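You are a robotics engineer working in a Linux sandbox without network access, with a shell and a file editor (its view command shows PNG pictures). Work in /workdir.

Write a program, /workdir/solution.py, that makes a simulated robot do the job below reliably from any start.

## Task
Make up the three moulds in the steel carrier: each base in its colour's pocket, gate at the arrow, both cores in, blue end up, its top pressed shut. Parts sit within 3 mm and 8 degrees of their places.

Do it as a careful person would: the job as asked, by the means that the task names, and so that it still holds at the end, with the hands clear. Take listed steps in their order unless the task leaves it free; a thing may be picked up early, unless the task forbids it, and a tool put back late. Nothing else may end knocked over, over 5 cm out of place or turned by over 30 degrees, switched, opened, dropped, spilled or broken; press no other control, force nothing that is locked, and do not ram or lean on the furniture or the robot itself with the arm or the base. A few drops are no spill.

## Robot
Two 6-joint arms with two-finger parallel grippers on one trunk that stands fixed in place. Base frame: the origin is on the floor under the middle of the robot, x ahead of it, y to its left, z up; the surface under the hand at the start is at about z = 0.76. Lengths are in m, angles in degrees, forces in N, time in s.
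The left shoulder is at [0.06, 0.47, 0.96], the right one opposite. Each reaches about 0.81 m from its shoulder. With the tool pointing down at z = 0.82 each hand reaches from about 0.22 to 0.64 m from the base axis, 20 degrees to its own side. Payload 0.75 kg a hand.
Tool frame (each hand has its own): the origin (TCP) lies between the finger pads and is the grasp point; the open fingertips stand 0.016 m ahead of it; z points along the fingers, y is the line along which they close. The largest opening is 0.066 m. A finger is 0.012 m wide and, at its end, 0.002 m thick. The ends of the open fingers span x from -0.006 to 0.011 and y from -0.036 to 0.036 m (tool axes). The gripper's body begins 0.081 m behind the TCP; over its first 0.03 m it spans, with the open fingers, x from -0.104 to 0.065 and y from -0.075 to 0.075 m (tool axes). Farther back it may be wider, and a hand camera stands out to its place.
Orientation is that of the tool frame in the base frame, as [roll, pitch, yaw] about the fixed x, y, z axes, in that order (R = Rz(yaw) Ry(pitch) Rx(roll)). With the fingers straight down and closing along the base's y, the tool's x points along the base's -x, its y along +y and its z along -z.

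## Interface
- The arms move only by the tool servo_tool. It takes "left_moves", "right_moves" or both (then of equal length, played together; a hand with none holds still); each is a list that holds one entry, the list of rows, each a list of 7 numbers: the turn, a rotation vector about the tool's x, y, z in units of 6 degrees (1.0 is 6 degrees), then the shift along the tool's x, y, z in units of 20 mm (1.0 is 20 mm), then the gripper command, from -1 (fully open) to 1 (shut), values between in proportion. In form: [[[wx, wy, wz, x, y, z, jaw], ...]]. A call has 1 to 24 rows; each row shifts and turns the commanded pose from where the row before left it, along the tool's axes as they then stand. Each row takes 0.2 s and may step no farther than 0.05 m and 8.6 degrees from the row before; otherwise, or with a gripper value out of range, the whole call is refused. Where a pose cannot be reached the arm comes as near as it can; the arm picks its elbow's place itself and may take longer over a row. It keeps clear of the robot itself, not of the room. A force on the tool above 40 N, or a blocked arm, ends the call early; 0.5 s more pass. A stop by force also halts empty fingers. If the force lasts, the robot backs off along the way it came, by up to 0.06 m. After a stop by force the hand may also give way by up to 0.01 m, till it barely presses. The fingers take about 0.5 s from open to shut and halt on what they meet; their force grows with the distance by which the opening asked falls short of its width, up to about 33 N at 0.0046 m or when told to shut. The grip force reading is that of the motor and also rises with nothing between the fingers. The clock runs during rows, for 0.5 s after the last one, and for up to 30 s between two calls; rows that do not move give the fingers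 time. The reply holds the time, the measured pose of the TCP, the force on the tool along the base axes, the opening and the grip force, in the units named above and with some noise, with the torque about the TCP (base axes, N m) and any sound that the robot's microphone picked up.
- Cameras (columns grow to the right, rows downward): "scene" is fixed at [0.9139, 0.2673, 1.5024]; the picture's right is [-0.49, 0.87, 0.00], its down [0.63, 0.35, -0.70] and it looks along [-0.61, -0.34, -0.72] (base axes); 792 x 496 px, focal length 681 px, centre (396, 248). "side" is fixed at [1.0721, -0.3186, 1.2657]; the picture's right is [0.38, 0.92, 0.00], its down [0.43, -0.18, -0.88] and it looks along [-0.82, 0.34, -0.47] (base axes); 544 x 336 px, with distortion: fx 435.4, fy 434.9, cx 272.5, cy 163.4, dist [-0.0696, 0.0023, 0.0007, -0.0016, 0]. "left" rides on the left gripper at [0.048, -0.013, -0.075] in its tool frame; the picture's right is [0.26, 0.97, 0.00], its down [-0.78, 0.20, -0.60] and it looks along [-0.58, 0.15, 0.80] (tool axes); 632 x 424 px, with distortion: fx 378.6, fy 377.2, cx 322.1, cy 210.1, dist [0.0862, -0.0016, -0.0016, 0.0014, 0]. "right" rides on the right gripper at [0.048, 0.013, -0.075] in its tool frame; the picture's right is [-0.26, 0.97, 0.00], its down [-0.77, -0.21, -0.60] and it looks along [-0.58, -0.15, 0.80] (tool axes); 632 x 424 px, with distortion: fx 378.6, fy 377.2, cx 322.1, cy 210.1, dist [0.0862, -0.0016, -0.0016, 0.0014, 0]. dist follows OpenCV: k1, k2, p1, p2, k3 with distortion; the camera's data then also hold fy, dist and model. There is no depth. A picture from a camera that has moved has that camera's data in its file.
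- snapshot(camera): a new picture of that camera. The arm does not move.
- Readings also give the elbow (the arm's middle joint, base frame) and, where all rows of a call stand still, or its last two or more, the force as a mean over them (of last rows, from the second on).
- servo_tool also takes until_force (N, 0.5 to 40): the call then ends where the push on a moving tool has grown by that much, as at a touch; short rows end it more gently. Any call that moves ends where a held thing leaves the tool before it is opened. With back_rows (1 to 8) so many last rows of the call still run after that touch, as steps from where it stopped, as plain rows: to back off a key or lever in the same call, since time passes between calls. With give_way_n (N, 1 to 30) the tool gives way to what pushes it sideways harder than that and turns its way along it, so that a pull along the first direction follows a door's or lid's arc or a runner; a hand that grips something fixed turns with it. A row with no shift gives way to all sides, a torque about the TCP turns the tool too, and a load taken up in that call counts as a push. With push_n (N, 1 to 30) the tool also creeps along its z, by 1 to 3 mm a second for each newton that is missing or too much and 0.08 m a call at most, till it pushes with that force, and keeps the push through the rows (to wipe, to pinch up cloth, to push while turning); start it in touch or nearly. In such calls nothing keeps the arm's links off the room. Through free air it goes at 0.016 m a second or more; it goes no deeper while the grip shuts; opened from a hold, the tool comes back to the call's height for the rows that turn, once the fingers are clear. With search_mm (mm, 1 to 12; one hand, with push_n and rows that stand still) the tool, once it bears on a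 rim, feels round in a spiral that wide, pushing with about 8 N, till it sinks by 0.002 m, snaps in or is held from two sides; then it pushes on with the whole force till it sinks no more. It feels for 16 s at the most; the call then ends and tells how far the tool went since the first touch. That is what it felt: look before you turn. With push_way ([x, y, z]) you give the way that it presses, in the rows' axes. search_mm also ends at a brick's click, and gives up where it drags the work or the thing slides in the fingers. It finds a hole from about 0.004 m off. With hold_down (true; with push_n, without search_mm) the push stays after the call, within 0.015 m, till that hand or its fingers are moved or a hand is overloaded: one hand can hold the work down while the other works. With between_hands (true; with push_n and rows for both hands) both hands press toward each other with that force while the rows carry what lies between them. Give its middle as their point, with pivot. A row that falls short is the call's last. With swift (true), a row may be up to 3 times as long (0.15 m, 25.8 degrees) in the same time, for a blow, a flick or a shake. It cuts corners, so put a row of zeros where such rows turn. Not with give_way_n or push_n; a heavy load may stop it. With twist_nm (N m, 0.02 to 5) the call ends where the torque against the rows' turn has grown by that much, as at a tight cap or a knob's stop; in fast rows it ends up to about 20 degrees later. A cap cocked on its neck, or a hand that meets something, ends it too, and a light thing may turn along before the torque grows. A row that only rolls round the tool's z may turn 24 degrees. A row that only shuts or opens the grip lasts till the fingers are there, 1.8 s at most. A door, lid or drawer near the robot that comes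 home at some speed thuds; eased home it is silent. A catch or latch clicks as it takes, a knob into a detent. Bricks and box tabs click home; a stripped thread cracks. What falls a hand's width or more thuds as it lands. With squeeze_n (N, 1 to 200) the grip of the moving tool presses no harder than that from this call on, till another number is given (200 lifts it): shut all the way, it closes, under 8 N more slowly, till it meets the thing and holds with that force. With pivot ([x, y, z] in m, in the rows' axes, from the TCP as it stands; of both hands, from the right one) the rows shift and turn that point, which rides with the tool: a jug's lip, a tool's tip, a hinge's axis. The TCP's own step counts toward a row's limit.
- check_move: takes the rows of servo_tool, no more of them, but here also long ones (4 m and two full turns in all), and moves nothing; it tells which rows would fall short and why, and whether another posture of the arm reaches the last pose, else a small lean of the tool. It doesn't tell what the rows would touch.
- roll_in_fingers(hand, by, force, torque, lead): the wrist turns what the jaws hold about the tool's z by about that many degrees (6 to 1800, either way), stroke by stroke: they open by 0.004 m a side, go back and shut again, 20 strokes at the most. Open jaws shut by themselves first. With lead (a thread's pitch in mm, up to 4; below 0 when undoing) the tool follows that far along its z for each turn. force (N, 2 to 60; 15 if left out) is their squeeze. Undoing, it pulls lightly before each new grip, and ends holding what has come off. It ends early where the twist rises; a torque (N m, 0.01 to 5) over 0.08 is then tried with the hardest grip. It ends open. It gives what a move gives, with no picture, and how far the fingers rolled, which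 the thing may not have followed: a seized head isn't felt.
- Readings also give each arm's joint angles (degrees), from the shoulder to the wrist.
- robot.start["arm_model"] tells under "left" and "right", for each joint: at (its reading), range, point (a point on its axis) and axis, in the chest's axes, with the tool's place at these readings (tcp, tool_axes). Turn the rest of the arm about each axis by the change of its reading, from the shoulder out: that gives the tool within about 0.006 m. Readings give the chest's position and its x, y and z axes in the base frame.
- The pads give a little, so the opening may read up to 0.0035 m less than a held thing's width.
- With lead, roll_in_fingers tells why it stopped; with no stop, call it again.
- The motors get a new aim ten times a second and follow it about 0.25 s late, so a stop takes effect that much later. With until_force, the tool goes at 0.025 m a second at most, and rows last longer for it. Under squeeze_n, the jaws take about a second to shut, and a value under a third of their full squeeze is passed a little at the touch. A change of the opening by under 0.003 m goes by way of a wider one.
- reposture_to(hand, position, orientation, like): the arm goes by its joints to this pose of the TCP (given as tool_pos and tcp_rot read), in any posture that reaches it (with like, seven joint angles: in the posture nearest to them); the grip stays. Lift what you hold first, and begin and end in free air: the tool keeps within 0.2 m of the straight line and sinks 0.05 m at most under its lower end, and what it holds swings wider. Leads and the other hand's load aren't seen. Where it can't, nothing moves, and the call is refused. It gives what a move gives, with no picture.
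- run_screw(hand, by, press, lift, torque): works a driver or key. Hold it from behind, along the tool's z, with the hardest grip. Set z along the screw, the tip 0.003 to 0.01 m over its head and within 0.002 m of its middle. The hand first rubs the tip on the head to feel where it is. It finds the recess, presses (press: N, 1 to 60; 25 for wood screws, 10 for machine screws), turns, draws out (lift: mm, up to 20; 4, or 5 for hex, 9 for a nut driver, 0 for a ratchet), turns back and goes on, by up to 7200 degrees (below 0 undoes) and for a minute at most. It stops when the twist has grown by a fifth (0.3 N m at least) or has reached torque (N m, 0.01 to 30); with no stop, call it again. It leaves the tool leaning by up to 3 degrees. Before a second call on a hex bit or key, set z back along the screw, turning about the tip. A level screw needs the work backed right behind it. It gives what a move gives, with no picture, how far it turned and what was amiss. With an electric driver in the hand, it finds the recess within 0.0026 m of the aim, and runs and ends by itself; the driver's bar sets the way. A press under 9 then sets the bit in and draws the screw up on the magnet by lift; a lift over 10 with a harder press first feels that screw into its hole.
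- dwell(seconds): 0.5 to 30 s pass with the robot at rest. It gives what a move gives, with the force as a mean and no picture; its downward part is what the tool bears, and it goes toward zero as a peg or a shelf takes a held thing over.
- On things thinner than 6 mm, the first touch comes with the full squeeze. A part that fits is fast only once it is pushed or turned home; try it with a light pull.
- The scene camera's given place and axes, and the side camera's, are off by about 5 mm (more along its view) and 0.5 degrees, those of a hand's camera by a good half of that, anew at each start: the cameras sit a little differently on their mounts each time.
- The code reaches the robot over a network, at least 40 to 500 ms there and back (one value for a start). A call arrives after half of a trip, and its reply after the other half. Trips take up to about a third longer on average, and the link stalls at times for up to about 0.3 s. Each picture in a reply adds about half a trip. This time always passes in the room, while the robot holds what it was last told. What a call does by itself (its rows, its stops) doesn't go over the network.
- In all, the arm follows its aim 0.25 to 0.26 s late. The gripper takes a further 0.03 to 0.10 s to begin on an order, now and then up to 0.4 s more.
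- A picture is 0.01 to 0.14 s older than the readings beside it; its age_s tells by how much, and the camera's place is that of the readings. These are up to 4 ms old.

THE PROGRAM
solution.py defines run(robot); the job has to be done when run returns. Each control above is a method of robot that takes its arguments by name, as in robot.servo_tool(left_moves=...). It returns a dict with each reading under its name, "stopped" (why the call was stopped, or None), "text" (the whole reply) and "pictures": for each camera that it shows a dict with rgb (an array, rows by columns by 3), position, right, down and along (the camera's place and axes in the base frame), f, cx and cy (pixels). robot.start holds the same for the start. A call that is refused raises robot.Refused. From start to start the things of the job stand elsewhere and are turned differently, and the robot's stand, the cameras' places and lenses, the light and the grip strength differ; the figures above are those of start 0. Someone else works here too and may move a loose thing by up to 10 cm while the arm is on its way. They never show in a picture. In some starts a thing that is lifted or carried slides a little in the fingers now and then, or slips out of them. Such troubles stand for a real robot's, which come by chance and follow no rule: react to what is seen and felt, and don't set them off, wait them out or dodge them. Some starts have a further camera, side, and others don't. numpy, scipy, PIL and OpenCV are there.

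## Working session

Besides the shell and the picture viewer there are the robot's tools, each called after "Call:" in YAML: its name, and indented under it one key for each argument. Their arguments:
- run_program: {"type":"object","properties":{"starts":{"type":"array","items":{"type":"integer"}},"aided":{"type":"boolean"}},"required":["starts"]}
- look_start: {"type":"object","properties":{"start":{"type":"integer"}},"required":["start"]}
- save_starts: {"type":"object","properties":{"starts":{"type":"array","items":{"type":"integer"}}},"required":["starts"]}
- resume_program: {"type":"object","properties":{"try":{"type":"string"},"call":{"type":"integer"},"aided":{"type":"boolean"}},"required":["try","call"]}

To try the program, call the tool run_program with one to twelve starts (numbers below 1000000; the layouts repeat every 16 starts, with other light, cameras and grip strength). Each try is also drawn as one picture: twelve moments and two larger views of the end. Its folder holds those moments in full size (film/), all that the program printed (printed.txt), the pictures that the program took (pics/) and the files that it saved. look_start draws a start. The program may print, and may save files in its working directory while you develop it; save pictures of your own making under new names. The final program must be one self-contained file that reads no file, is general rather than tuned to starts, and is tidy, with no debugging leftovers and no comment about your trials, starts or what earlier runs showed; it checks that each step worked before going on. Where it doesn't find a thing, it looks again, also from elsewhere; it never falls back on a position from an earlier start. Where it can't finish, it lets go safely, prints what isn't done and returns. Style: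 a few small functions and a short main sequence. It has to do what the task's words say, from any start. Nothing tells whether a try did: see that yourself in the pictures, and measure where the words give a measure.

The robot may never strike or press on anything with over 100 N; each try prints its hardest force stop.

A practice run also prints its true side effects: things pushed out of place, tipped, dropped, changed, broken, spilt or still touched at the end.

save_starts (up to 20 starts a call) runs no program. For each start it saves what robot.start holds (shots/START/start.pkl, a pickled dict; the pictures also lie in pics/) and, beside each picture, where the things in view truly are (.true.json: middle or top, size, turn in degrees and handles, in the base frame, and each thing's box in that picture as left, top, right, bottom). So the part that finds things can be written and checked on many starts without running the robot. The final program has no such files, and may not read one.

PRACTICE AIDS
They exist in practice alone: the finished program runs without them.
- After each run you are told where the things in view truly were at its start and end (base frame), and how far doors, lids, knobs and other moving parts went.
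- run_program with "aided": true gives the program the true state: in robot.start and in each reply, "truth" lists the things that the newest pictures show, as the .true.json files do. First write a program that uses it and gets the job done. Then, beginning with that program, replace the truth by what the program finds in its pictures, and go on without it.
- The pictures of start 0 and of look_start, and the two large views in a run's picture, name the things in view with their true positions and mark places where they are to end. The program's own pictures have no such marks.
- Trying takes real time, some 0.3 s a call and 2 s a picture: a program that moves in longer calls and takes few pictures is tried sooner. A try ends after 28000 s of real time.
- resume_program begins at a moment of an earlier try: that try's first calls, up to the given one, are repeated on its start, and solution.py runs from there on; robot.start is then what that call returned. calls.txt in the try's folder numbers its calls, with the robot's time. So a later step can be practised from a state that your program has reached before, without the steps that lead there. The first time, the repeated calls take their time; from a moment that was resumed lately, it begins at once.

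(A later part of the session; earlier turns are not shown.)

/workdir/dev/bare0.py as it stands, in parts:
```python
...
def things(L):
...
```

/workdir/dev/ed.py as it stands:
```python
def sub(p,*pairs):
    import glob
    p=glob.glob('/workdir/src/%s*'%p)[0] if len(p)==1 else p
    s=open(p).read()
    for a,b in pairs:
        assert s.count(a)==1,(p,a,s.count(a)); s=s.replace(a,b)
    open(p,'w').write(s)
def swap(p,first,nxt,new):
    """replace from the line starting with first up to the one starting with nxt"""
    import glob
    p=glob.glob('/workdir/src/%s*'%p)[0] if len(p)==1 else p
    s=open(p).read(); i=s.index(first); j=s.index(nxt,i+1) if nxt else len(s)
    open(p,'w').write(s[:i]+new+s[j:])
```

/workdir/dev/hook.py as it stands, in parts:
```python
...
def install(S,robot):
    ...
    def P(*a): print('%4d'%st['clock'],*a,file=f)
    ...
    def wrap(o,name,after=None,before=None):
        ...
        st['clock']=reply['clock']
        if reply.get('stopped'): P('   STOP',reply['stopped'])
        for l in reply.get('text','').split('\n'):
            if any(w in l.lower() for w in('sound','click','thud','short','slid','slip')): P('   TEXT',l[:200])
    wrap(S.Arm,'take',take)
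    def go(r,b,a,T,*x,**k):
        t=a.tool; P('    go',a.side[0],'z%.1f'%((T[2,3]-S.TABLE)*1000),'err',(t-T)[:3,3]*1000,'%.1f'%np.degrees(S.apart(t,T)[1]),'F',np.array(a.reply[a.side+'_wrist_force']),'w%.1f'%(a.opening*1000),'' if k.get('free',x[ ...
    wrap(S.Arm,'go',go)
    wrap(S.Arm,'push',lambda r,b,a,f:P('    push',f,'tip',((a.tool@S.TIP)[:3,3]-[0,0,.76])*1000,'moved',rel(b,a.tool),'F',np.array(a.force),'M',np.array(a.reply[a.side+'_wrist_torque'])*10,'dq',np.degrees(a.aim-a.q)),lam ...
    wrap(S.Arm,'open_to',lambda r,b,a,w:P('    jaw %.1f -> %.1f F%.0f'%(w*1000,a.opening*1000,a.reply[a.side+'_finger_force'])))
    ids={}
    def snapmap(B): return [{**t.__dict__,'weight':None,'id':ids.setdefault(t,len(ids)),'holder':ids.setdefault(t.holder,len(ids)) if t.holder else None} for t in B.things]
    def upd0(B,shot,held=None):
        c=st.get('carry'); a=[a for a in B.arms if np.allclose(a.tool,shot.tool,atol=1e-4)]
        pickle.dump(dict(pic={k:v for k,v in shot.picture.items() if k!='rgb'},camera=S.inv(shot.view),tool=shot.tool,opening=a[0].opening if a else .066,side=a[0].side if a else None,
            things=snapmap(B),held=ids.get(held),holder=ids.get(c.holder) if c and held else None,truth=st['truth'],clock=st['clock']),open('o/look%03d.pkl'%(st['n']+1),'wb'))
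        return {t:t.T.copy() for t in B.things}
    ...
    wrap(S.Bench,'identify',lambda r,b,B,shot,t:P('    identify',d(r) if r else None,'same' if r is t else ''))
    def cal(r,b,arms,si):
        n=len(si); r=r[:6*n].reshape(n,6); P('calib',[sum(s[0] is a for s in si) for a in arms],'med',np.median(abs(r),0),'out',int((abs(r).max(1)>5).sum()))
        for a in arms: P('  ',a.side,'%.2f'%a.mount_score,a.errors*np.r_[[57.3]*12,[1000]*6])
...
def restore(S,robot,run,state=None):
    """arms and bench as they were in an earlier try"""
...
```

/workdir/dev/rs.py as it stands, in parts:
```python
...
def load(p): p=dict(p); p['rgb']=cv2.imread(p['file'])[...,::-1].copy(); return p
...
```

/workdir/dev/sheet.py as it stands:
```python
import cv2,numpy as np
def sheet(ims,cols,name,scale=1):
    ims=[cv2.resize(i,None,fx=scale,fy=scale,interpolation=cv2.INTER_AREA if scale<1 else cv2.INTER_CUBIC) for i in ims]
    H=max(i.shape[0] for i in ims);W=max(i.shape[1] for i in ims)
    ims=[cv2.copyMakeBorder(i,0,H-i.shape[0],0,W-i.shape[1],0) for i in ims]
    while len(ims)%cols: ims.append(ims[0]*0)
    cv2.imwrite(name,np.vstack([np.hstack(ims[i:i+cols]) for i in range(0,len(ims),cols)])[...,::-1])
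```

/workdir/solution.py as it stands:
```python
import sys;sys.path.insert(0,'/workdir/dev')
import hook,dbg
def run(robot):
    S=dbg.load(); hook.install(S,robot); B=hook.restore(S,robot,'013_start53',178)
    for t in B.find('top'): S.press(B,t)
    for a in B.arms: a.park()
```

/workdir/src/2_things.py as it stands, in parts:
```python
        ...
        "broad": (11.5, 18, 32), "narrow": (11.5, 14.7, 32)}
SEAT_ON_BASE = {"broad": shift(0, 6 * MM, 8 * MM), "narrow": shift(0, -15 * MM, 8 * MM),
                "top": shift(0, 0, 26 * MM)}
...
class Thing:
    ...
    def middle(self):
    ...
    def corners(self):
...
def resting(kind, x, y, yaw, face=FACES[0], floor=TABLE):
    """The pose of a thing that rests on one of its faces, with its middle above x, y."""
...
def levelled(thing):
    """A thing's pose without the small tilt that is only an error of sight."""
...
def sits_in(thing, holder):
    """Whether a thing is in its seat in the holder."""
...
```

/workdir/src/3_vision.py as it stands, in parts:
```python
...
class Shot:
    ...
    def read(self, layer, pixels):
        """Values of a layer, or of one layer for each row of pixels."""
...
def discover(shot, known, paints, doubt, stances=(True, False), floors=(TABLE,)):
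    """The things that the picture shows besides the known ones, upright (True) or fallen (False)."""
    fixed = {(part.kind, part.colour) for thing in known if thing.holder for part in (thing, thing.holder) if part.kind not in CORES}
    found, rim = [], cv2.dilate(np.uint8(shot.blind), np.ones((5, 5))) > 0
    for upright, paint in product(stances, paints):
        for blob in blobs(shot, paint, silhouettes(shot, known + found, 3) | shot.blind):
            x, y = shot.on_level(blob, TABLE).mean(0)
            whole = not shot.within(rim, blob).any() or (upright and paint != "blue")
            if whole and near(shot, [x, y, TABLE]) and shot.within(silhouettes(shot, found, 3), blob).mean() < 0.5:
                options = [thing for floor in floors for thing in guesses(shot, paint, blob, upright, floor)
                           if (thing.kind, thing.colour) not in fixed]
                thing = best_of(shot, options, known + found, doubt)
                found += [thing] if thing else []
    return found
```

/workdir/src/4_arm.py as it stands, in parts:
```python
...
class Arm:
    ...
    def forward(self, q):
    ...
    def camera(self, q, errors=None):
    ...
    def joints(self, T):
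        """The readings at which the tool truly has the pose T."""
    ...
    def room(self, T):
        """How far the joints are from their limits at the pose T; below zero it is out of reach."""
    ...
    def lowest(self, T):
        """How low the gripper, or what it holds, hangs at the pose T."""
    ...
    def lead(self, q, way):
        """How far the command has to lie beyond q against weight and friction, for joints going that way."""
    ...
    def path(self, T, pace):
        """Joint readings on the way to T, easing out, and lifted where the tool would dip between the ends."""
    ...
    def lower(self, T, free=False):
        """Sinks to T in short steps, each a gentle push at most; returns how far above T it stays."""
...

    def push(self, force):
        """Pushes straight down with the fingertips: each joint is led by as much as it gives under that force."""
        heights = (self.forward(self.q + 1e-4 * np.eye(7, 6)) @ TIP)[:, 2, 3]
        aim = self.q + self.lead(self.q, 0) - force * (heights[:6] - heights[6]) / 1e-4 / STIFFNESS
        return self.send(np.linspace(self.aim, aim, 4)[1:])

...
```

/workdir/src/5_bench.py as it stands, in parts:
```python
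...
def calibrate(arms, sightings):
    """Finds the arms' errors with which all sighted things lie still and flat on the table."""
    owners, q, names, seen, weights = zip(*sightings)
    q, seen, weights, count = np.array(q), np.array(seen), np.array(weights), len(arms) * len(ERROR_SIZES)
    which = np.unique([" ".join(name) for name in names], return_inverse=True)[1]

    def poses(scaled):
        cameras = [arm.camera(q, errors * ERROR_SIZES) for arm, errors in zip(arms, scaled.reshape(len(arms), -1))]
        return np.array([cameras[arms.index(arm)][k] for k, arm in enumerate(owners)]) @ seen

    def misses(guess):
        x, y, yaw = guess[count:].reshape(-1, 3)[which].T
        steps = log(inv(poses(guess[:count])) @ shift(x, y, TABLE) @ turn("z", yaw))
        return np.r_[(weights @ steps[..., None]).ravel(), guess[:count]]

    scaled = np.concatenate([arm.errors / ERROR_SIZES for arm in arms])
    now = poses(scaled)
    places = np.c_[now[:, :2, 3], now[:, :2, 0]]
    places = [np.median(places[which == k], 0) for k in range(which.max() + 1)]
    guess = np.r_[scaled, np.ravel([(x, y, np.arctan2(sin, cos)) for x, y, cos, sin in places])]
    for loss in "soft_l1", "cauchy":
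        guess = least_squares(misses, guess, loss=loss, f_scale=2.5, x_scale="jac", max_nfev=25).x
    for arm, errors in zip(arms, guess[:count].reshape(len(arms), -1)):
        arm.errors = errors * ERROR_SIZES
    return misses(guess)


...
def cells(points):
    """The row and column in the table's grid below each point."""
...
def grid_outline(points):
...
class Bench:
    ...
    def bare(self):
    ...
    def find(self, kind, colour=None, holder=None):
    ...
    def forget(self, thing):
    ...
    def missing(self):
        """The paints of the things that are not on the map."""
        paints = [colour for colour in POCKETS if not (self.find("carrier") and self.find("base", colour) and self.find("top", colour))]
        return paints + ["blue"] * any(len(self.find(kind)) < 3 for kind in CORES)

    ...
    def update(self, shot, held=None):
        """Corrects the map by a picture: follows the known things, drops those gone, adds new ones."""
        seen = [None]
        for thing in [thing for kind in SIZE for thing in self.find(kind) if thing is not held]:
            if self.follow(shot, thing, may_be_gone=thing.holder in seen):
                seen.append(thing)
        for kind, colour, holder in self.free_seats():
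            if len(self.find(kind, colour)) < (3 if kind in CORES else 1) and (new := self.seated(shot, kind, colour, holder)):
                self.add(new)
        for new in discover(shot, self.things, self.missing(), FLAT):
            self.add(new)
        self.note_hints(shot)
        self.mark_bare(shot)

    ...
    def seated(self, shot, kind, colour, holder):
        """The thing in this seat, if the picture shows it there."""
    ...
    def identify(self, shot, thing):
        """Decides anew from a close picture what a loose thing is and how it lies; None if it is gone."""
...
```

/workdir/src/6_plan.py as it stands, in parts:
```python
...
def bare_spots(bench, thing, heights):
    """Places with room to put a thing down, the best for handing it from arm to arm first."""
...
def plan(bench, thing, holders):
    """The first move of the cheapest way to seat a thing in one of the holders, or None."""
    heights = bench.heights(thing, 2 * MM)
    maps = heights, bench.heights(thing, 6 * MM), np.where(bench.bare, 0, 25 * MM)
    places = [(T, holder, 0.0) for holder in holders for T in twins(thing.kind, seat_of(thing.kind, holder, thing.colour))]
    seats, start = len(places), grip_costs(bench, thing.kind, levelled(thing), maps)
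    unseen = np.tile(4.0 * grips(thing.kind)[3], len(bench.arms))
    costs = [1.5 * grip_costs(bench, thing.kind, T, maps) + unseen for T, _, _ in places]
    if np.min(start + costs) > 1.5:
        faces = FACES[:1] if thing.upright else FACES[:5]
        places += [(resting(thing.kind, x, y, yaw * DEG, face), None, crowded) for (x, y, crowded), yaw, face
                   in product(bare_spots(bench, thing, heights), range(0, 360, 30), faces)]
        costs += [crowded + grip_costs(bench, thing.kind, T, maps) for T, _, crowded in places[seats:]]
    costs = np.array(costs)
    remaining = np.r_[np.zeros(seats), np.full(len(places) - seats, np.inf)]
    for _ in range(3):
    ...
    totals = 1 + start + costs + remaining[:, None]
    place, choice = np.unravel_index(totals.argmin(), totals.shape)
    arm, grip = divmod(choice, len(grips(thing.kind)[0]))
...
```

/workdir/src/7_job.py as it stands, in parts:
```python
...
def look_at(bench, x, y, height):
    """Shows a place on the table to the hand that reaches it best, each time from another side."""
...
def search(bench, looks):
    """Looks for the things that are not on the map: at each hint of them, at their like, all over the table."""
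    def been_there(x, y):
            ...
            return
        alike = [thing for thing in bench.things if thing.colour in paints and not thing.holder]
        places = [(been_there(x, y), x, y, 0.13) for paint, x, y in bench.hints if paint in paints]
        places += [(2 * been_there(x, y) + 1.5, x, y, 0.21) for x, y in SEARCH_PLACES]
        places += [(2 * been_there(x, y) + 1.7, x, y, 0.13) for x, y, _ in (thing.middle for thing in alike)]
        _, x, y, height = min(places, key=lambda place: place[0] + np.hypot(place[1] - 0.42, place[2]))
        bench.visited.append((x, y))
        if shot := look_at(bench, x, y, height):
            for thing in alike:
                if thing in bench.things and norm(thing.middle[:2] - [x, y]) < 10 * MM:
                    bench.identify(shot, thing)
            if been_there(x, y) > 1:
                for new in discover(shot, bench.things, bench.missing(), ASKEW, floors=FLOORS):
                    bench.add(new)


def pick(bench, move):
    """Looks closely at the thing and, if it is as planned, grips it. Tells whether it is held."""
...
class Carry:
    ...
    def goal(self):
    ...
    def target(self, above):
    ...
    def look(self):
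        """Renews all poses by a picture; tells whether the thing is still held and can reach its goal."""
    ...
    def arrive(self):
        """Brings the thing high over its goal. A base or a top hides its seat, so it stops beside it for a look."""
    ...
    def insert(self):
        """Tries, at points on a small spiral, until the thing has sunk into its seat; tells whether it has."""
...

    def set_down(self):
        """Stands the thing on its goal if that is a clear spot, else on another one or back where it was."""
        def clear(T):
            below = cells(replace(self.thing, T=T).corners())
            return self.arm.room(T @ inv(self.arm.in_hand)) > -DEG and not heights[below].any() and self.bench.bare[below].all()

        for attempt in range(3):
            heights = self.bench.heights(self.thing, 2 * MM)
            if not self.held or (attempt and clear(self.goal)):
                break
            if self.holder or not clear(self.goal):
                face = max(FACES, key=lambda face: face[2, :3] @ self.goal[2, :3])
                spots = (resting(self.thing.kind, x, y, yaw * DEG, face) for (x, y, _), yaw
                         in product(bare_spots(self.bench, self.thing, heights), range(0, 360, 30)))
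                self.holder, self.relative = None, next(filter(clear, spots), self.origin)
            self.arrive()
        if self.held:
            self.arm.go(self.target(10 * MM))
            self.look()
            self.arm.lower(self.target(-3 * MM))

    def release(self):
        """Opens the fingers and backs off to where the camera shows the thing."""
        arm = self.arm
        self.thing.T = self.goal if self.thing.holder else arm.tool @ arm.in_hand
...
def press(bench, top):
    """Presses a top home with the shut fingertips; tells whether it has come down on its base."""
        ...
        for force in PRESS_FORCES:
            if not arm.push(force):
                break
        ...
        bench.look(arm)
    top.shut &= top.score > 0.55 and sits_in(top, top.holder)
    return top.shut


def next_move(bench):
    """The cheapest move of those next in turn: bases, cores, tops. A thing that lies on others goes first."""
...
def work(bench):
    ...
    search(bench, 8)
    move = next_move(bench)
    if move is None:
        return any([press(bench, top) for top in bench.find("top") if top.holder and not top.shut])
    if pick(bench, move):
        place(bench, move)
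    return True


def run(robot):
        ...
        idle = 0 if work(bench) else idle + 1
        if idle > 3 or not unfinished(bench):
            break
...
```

```bash
cd /workdir; awk '$1>=645 && $1<=657' runs/013_start41/log.txt | cut -c1-170;  awk '$1>=850 && $1<=867' runs/013_start41/log.txt | cut -c1-170; awk '$1>=1177 && $1<=1227' runs/013_start41/log.txt | grep -v " go "| cut -c1-170
```

```text
 645     go r z62.1 err [-0.3 -1.  -0.6] 0.2 F [ 4.3  4.4 -3. ] w65.7 
 645   look 125 brbl 0.85[ 0.3  0.1 -0.1]
 645   PLACED broad/bl [ 371.1 -140.3    9.2] y90 t90 s0.85 [ 0.2 -0.  -0.1  1.7  0.2  1.1] TRUE tilt 90 yaw 91.0 z 9
 645 MOVE right broad/bl [ 371.1 -140.3    9.2] y90 t90 s0.85 -> spot [ 292.  148.] cost 5.11 tilt 40 50 w12 q [ 58. -15.  38.  54.  54. -94.] cpu 5.5
 653     go r z95.5 err [-1.9 -0.5 -0.2] 0.3 F [ 0.3 -0.3 -3.6] w65.7 
 656     go r z95.5 err [ 0.4 -0.2  0.9] 0.3 F [-8.  -6.4 -0.2] w65.7 
 656   look 126 brbl 0.94[-0.1  0.1 -1.6]
 656     identify narrow/bl [ 371.  -140.2    8.4] y90 t90 s0.94 
 656   NOT PICKED
 656 SEARCH ['blue'] 0.420 0.000 0.21
 850     go r z130.0 err [ 0.6  0.6 -0.1] 0.4 F [-4.5 -4.1 -0.5] w65.7 
 850   look 152 nabl 0.81[-1.3 -0.   0.3]
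 850     identify broad/bl [ 370.4 -140.2    7.6] y90 t90 s0.86 
 850 MOVE right broad/bl [ 370.4 -140.2    7.6] y90 t90 s0.86 -> spot [ 322.   74.] cost 4.83 tilt 40 50 w12 q [  51.  -24.   58.   59.   54. -108.] cpu 5.0
 866     go r z102.3 err [ 1.3 -0.3 -0. ] 0.3 F [-7.4 -5.5  0.1] w65.7 
 866   look 153 brbl 0.93[ 0.7  0.1 -0.3]
 866     identify narrow/bl [ 371.  -140.1    8.4] y90 t90 s0.94 
 866   NOT PICKED
 866 SEARCH ['blue'] 0.420 -0.360 0.21
1177   look 189 nabl 0.84[ 1.   2.5 -0.2]
1177     identify broad/bl [ 370.2 -140.1    7.5] y90 t90 s0.86 
1177 MOVE right broad/bl [ 370.2 -140.1    7.5] y90 t90 s0.86 -> spot [ 322.   34.] cost 4.75 tilt 40 50 w12 q [  48.  -30.   68.   61.   53. -116.] cpu 6.5
1195   look 190 brbl 0.94[ 0.9  0.1 -0.2]
1195     identify broad/bl [ 371.1 -140.1    7.2] y90 t91 s0.94 
1198   look 191 brbl 0.92[-0.1 -0.   1.2]
1204     jaw 0.0 -> 10.5 F33
1204   picked
1205     held 0.88 [-0.3 -0.1 -0.2] [-0.4  0.1 -0.2]
1205   look 192 
1205     miss [ -91.    51.6  -91.    32.8 -175.7   36. ] TRUE tilt 90 yaw 91.0 z 36
1216     held 0.91 [ 0.2  0.2 -0.6] [-0.2 -0.3  0.9]
1216   look 193 
1216     miss [ 0.   0.6  1.1  1.2 -1.8 74.6] TRUE tilt 0 yaw -149.0 z 90
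1218     held 0.90 [-0.1 -0.1  0.3] [ 0.1  0.1 -0.2]
1218   look 194 
1218     miss [-0.3 -0.2  0.1  1.  -1.7  6.6] TRUE tilt 1 yaw -150.0 z 22
1223     jaw 21.5 -> 21.6 F0
1226   look 195 
1226   NOT PLACED broad/bl [ 323.5   36.3   17.1] y-150 t1 s0.00 [-0.6  0.3 -0.5 -2.6 -1.4  1.1] TRUE tilt 0 yaw -150.0 z 16
1226 SEARCH ['blue'] 0.324 0.036 0.13
```

```bash
cd /workdir; python3 - <<'E'
import sys;sys.path.insert(0,'dev')
from ed import *
sub('3',('''    fixed = {(part.kind, part.colour) for thing in known if thing.holder for part in (thing, thing.holder) if part.kind not in CORES}
''','''    seated = [(thing.kind, thing.colour) for thing in known if thing.holder]
    fixed = {name for name in seated if seated.count(name) >= COUNT[name[0]]} | {("carrier", "steel") for _ in seated}
'''))
sub('2',('''SEAT_ON_BASE =''','''COUNT = dict.fromkeys(SIZE, 1) | dict.fromkeys(CORES, 3)       # of a kind and colour
SEAT_ON_BASE ='''))
sub('5',('''any(len(self.find(kind)) < 3 for kind in CORES)''','''(sum(len(self.find(kind)) - COUNT[kind] for kind in CORES) < 0)'''),
('''            if len(self.find(kind, colour)) < (3 if kind in CORES else 1) and (new := self.seated(shot, kind, colour, holder)):
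''','''            lost = colour in self.missing() if kind in CORES else not self.find(kind, colour)
            if lost and (new := self.seated(shot, kind, colour, holder)):
'''))
sub('6',('''    """The first move of the cheapest way to seat a thing in one of the holders, or None."""''','''    """The first move of the cheapest way to seat a thing in one of the holders, or None. A fallen one is stood up first."""'''),
('if np.min(start + costs) > 1.5:','if np.min(start + costs) > 1.5 or not thing.upright:'),
('''    place, choice =''','''    totals[:0 if thing.upright else seats] = np.inf
    place, choice ='''))
sub('4',('''    def push(self, force):
        """Pushes straight down with the fingertips: each joint is led by as much as it gives under that force."""
        heights = (self.forward(self.q + 1e-4 * np.eye(7, 6)) @ TIP)[:, 2, 3]
        aim = self.q + self.lead(self.q, 0) - force''','''    def push(self, T, force):
        """Pushes straight down at the pose T: each joint is led by as much as it gives under that force."""
        q = self.joints(T)
        heights = (self.forward(q + 1e-4 * np.eye(7, 6)) @ TIP)[:, 2, 3]
        aim = q + self.lead(q, 0) - force'''))
sub('dev/hook.py',("lambda r,b,a,f:P('    push'","lambda r,b,a,T,f:P('    push'"),("lambda a,f:a.tool","lambda a,T,f:a.tool"))
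swap('7','    def set_down(self','    def release(','''    def set_down(self):
        """Stands the thing on its goal if that is a clear spot, else on another one or back where it was."""
        def clear(T):
            below = cells(replace(self.thing, T=T).corners())
            return self.arm.room(T @ inv(self.arm.in_hand)) > -DEG and not heights[below].any() and bench.bare[below].all()

        bench = self.bench
        for attempts_left in range(3, -1, -1):
            heights = bench.heights(self.thing, 2 * MM)
            if self.held and (self.holder or not clear(self.goal)):
                face = max(FACES, key=lambda face: face[2, :3] @ self.goal[2, :3])
                spots = (resting(self.thing.kind, x, y, yaw * DEG, face) for (x, y, _), yaw
                         in product(bare_spots(bench, self.thing, heights), range(0, 360, 30)))
                self.holder, self.relative = None, next(filter(clear, spots), self.origin)
            self.arrive()
            heights = bench.heights(self.thing, 2 * MM)
            if self.held and (clear(self.goal) or self.relative is self.origin or not attempts_left):
                self.arm.go(self.target(10 * MM))
                self.look()
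                if self.arm.lower(self.target(-3 * MM)) < 9 * MM:
                    return
                cv2.fillConvexPoly(bench.plain, grid_outline(replace(self.thing, T=self.goal).corners()), -1)

''')
sub('7',('if not arm.push(force):','if not arm.push(home, force):'),
('''    top.shut &= top.score > 0.55 and sits_in(top, top.holder)
    return top.shut
''','''    if top in bench.things and not (top.score > 0.55 and sits_in(top, top.holder)):
        bench.forget(top)
    return top.shut and top in bench.things
'''),
('''    move = next_move(bench)
    if move is None:
        return any([press(bench, top) for top in bench.find("top") if top.holder and not top.shut])
    if pick(bench, move):
        place(bench, move)
    return True
''','''    if move := next_move(bench):
        if pick(bench, move):
            place(bench, move)
    elif not any([press(bench, top) for top in bench.find("top") if top.holder and not top.shut]):
        review(bench)
        return False
    return True
'''),
('''        alike = [thing for thing in bench.things if thing.colour in paints and not thing.holder]
''',''),
('''        places += [(2 * been_there(x, y) + 1.7, x, y, 0.13) for x, y, _ in (thing.middle for thing in alike)]
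''',''),
('''        if shot := look_at(bench, x, y, height):
            for thing in alike:
                if thing in bench.things and norm(thing.middle[:2] - [x, y]) < 10 * MM:
                    bench.identify(shot, thing)
            if been_there(x, y) > 1:
                for new in discover(shot, bench.things, bench.missing(), ASKEW, floors=FLOORS):
                    bench.add(new)
''','''        if (shot := look_at(bench, x, y, height)) and been_there(x, y) > 1:
            for new in discover(shot, bench.things, bench.missing(), ASKEW, floors=FLOORS):
                bench.add(new)


def review(bench):
    """Takes a fresh look at each loose thing, and at the table between the arms."""
    for thing in bench.things[:]:
        if thing.kind != "carrier" and not thing.holder and (shot := look_at(bench, *thing.middle[:2], 0.13)):
            bench.identify(shot, thing)
    for y in -0.1, 0, 0.1:
        look_at(bench, 0.34, y, 0.19)
'''),
('at each hint of them, at their like, all over the table','at each hint of them, then all over the table'),
('if idle > 3 or','if idle > 5 or'))
E
sed -n '/^class Carry/,/^def press/p' src/7_job.py | sed -n '60,110p'; python3 dev/t5.py 'runs/013*'
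```

```text
            if not ((attempt % 3 or self.arrive()) and self.line_up(entry + 4 * MM, aside)):
                break
            for _ in range(3):
                self.arm.lower(shift(*aside) @ self.target(-3 * MM))
                self.bench.look(self.arm, in_seat=True)
                if not self.held or not 2 * MM < self.miss[5] < entry - 2 * MM:
                    break
                aside = np.zeros(2)
            if self.held and self.miss[5] < 0.42 * entry:
                return True
        self.bench.failed.append(self.target(0))
        return False

    def set_down(self):
        """Stands the thing on its goal if that is a clear spot, else on another one or back where it was."""
        def clear(T):
            below = cells(replace(self.thing, T=T).corners())
            return self.arm.room(T @ inv(self.arm.in_hand)) > -DEG and not heights[below].any() and bench.bare[below].all()

        bench = self.bench
        for attempts_left in range(3, -1, -1):
            heights = bench.heights(self.thing, 2 * MM)
            if self.held and (self.holder or not clear(self.goal)):
                face = max(FACES, key=lambda face: face[2, :3] @ self.goal[2, :3])
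                spots = (resting(self.thing.kind, x, y, yaw * DEG, face) for (x, y, _), yaw
                         in product(bare_spots(bench, self.thing, heights), range(0, 360, 30)))
                self.holder, self.relative = None, next(filter(clear, spots), self.origin)
            self.arrive()
            heights = bench.heights(self.thing, 2 * MM)
            if self.held and (clear(self.goal) or self.relative is self.origin or not attempts_left):
                self.arm.go(self.target(10 * MM))
                self.look()
                if self.arm.lower(self.target(-3 * MM)) < 9 * MM:
                    return
                cv2.fillConvexPoly(bench.plain, grid_outline(replace(self.thing, T=self.goal).corners()), -1)

    def release(self):
        """Opens the fingers and backs off to where the camera shows the thing."""
        arm = self.arm
        self.thing.T = self.goal if self.thing.holder else arm.tool @ arm.in_hand
        arm.held = None
        arm.open_to(self.width + PLAY)
        arm.go(shift(z=30 * MM) @ arm.tool, 10 * MM)
        arm.jaw = WIDE_OPEN
        arm.go(shift(z=15 * MM) @ arm.tool @ shift(self.thing.size[1] / 2))


def place(bench, move):
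    """Carries the held thing to its goal, lets it go there and checks how it sits."""
    carry = Carry(bench, move)
    arm, thing = carry.arm, carry.thing
13 31 13 [] cpu 4.7 plan 0.1 ('base', 'left', np.float64(1.76))
9 34 12 ['blue'] cpu 3.3 plan 0.0 ('base', 'left', np.float64(1.76))
11 31 13 [] cpu 5.8 | broad broad 0 0.80 [-6.1 -2.1  3.7] 3 0 | broad broad 0 0.70 [ 1.7 -2.8 -4.8] -1 0 plan 0.0 ('base', 'left', np.float64(1.76))
12 33 13 [] cpu 3.5 plan 0.0 ('base', 'left', np.float64(1.76))
15 30 12 ['purple'] cpu 3.7 plan 0.0 ('base', 'left', np.float64(1.76))
1 29 12 ['purple'] cpu 3.3 plan 0.0 ('base', 'left', np.float64(1.75))
2 35 13 [] cpu 4.4 | broad broad 0 0.62 [ 5.2 -3.  -3.8] 0 0 plan 0.0 ('base', 'left', np.float64(1.76))
5 38 12 ['blue'] cpu 3.5 | broad broad 0 0.63 [ 8.4  2.5 -3.7] -1 0 | narrow narrow 0 0.64 [ 5.8  1.3 -5.3] 0 0 plan 0.1 ('base', 'left', np.float64(1.78))
```

```bash
cd /workdir; python3 - <<'E'
import sys;sys.path.insert(0,'dev')
from ed import *
sub('7',('''            heights = bench.heights(self.thing, 2 * MM)
            if self.held and (self.holder or not clear(self.goal)):
''','''            heights = bench.heights(self.thing, 2 * MM)
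            if not self.held:
                return
            if self.holder or not clear(self.goal):
'''))
sub('5',('''    return misses(guess)
''',''))
sub('dev/hook.py',("    def cal(r,b,arms,si):\n        n=len(si); r=r[:6*n]","    wrap(S,'least_squares',lambda r,b,*a,**k:st.update(res=r.fun))\n    def cal(r,b,arms,si):\n        n=len(si); r=st['res'][:6*n]"))
E
cat > dev/wrapper.py <<'E'
import sys;sys.path.insert(0,'/workdir/dev')
import hook
def run(robot): hook.run(robot)
E
cat > dev/build.py <<'E'
import glob
open('/workdir/solution.py','w').write('\n\n\n'.join(open(f).read().strip('\n') for f in sorted(glob.glob('/workdir/src/*.py')))+'\n')
E
cp dev/wrapper.py solution.py
python3 - <<'E'
import sys;sys.path.insert(0,'/workdir/dev')
from rs import *
S=dbg.load(); B=hook.restore(S,NoRobot,'013_start29',138); a=B.arms[0]
m=S.next_move(B); t=S.levelled(m.thing)@m.grip; g=m.holder.T@m.goal@m.grip
t[2,3]=.76+.0944; g[2,3]=.76+.0944; g[1,3]-=.074
a.q=a.joints(t); a.held=m.thing; a.in_hand=S.inv(m.grip)
p=a.path(g,.03); T=a.camera(p)@S.inv(a.mount); print((a.lowest(T)-.76)*1000); print(np.degrees(p[::4]), abs(p[0]-a.q).max(), abs(p[-1]-a.joints(g)).max())
for n in (77,101,113,167):
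    B=hook.restore(S,NoRobot,'013_start49',n); m=S.next_move(B); print(m and (m.thing.kind,m.cost))
E
```

```text
[ 75.47  74.47  74.47  74.46  74.46  74.46  74.45  74.45  74.45  74.44  74.44  74.44  74.43  74.43  74.43  74.43  74.42  74.42  74.42  74.42  74.41  74.41  74.41  74.41  74.41  74.41  74.4   74.4
  74.4   74.4   74.4   74.4   74.4   74.51  75.21  75.4 ]
[[-71.15 -21.02  31.15   9.49  43.91 164.32]
 [-65.31 -22.93  28.01   4.37  60.2  128.4 ]
 [-59.65 -23.58  25.46  -0.21  74.28  92.77]
 [-54.37 -23.78  25.44  -4.68  84.61  59.34]
 [-49.62 -23.9   26.16  -8.89  93.04  29.4 ]
 [-45.56 -23.71  28.35 -12.52  98.43   4.33]
 [-42.33 -23.14  30.52 -15.3  101.94 -15.21]
 [-40.03 -22.44  31.99 -17.16 104.27 -28.91]
 [-38.72 -21.92  32.74 -18.17 105.59 -36.59]] 1.1730135451859525e-07 1.5396079300344923e-07
('narrow', np.float64(2.238570230418228))
('broad', np.float64(2.3429128138969344))
('broad', np.float64(1.5357863641051013))
None
```

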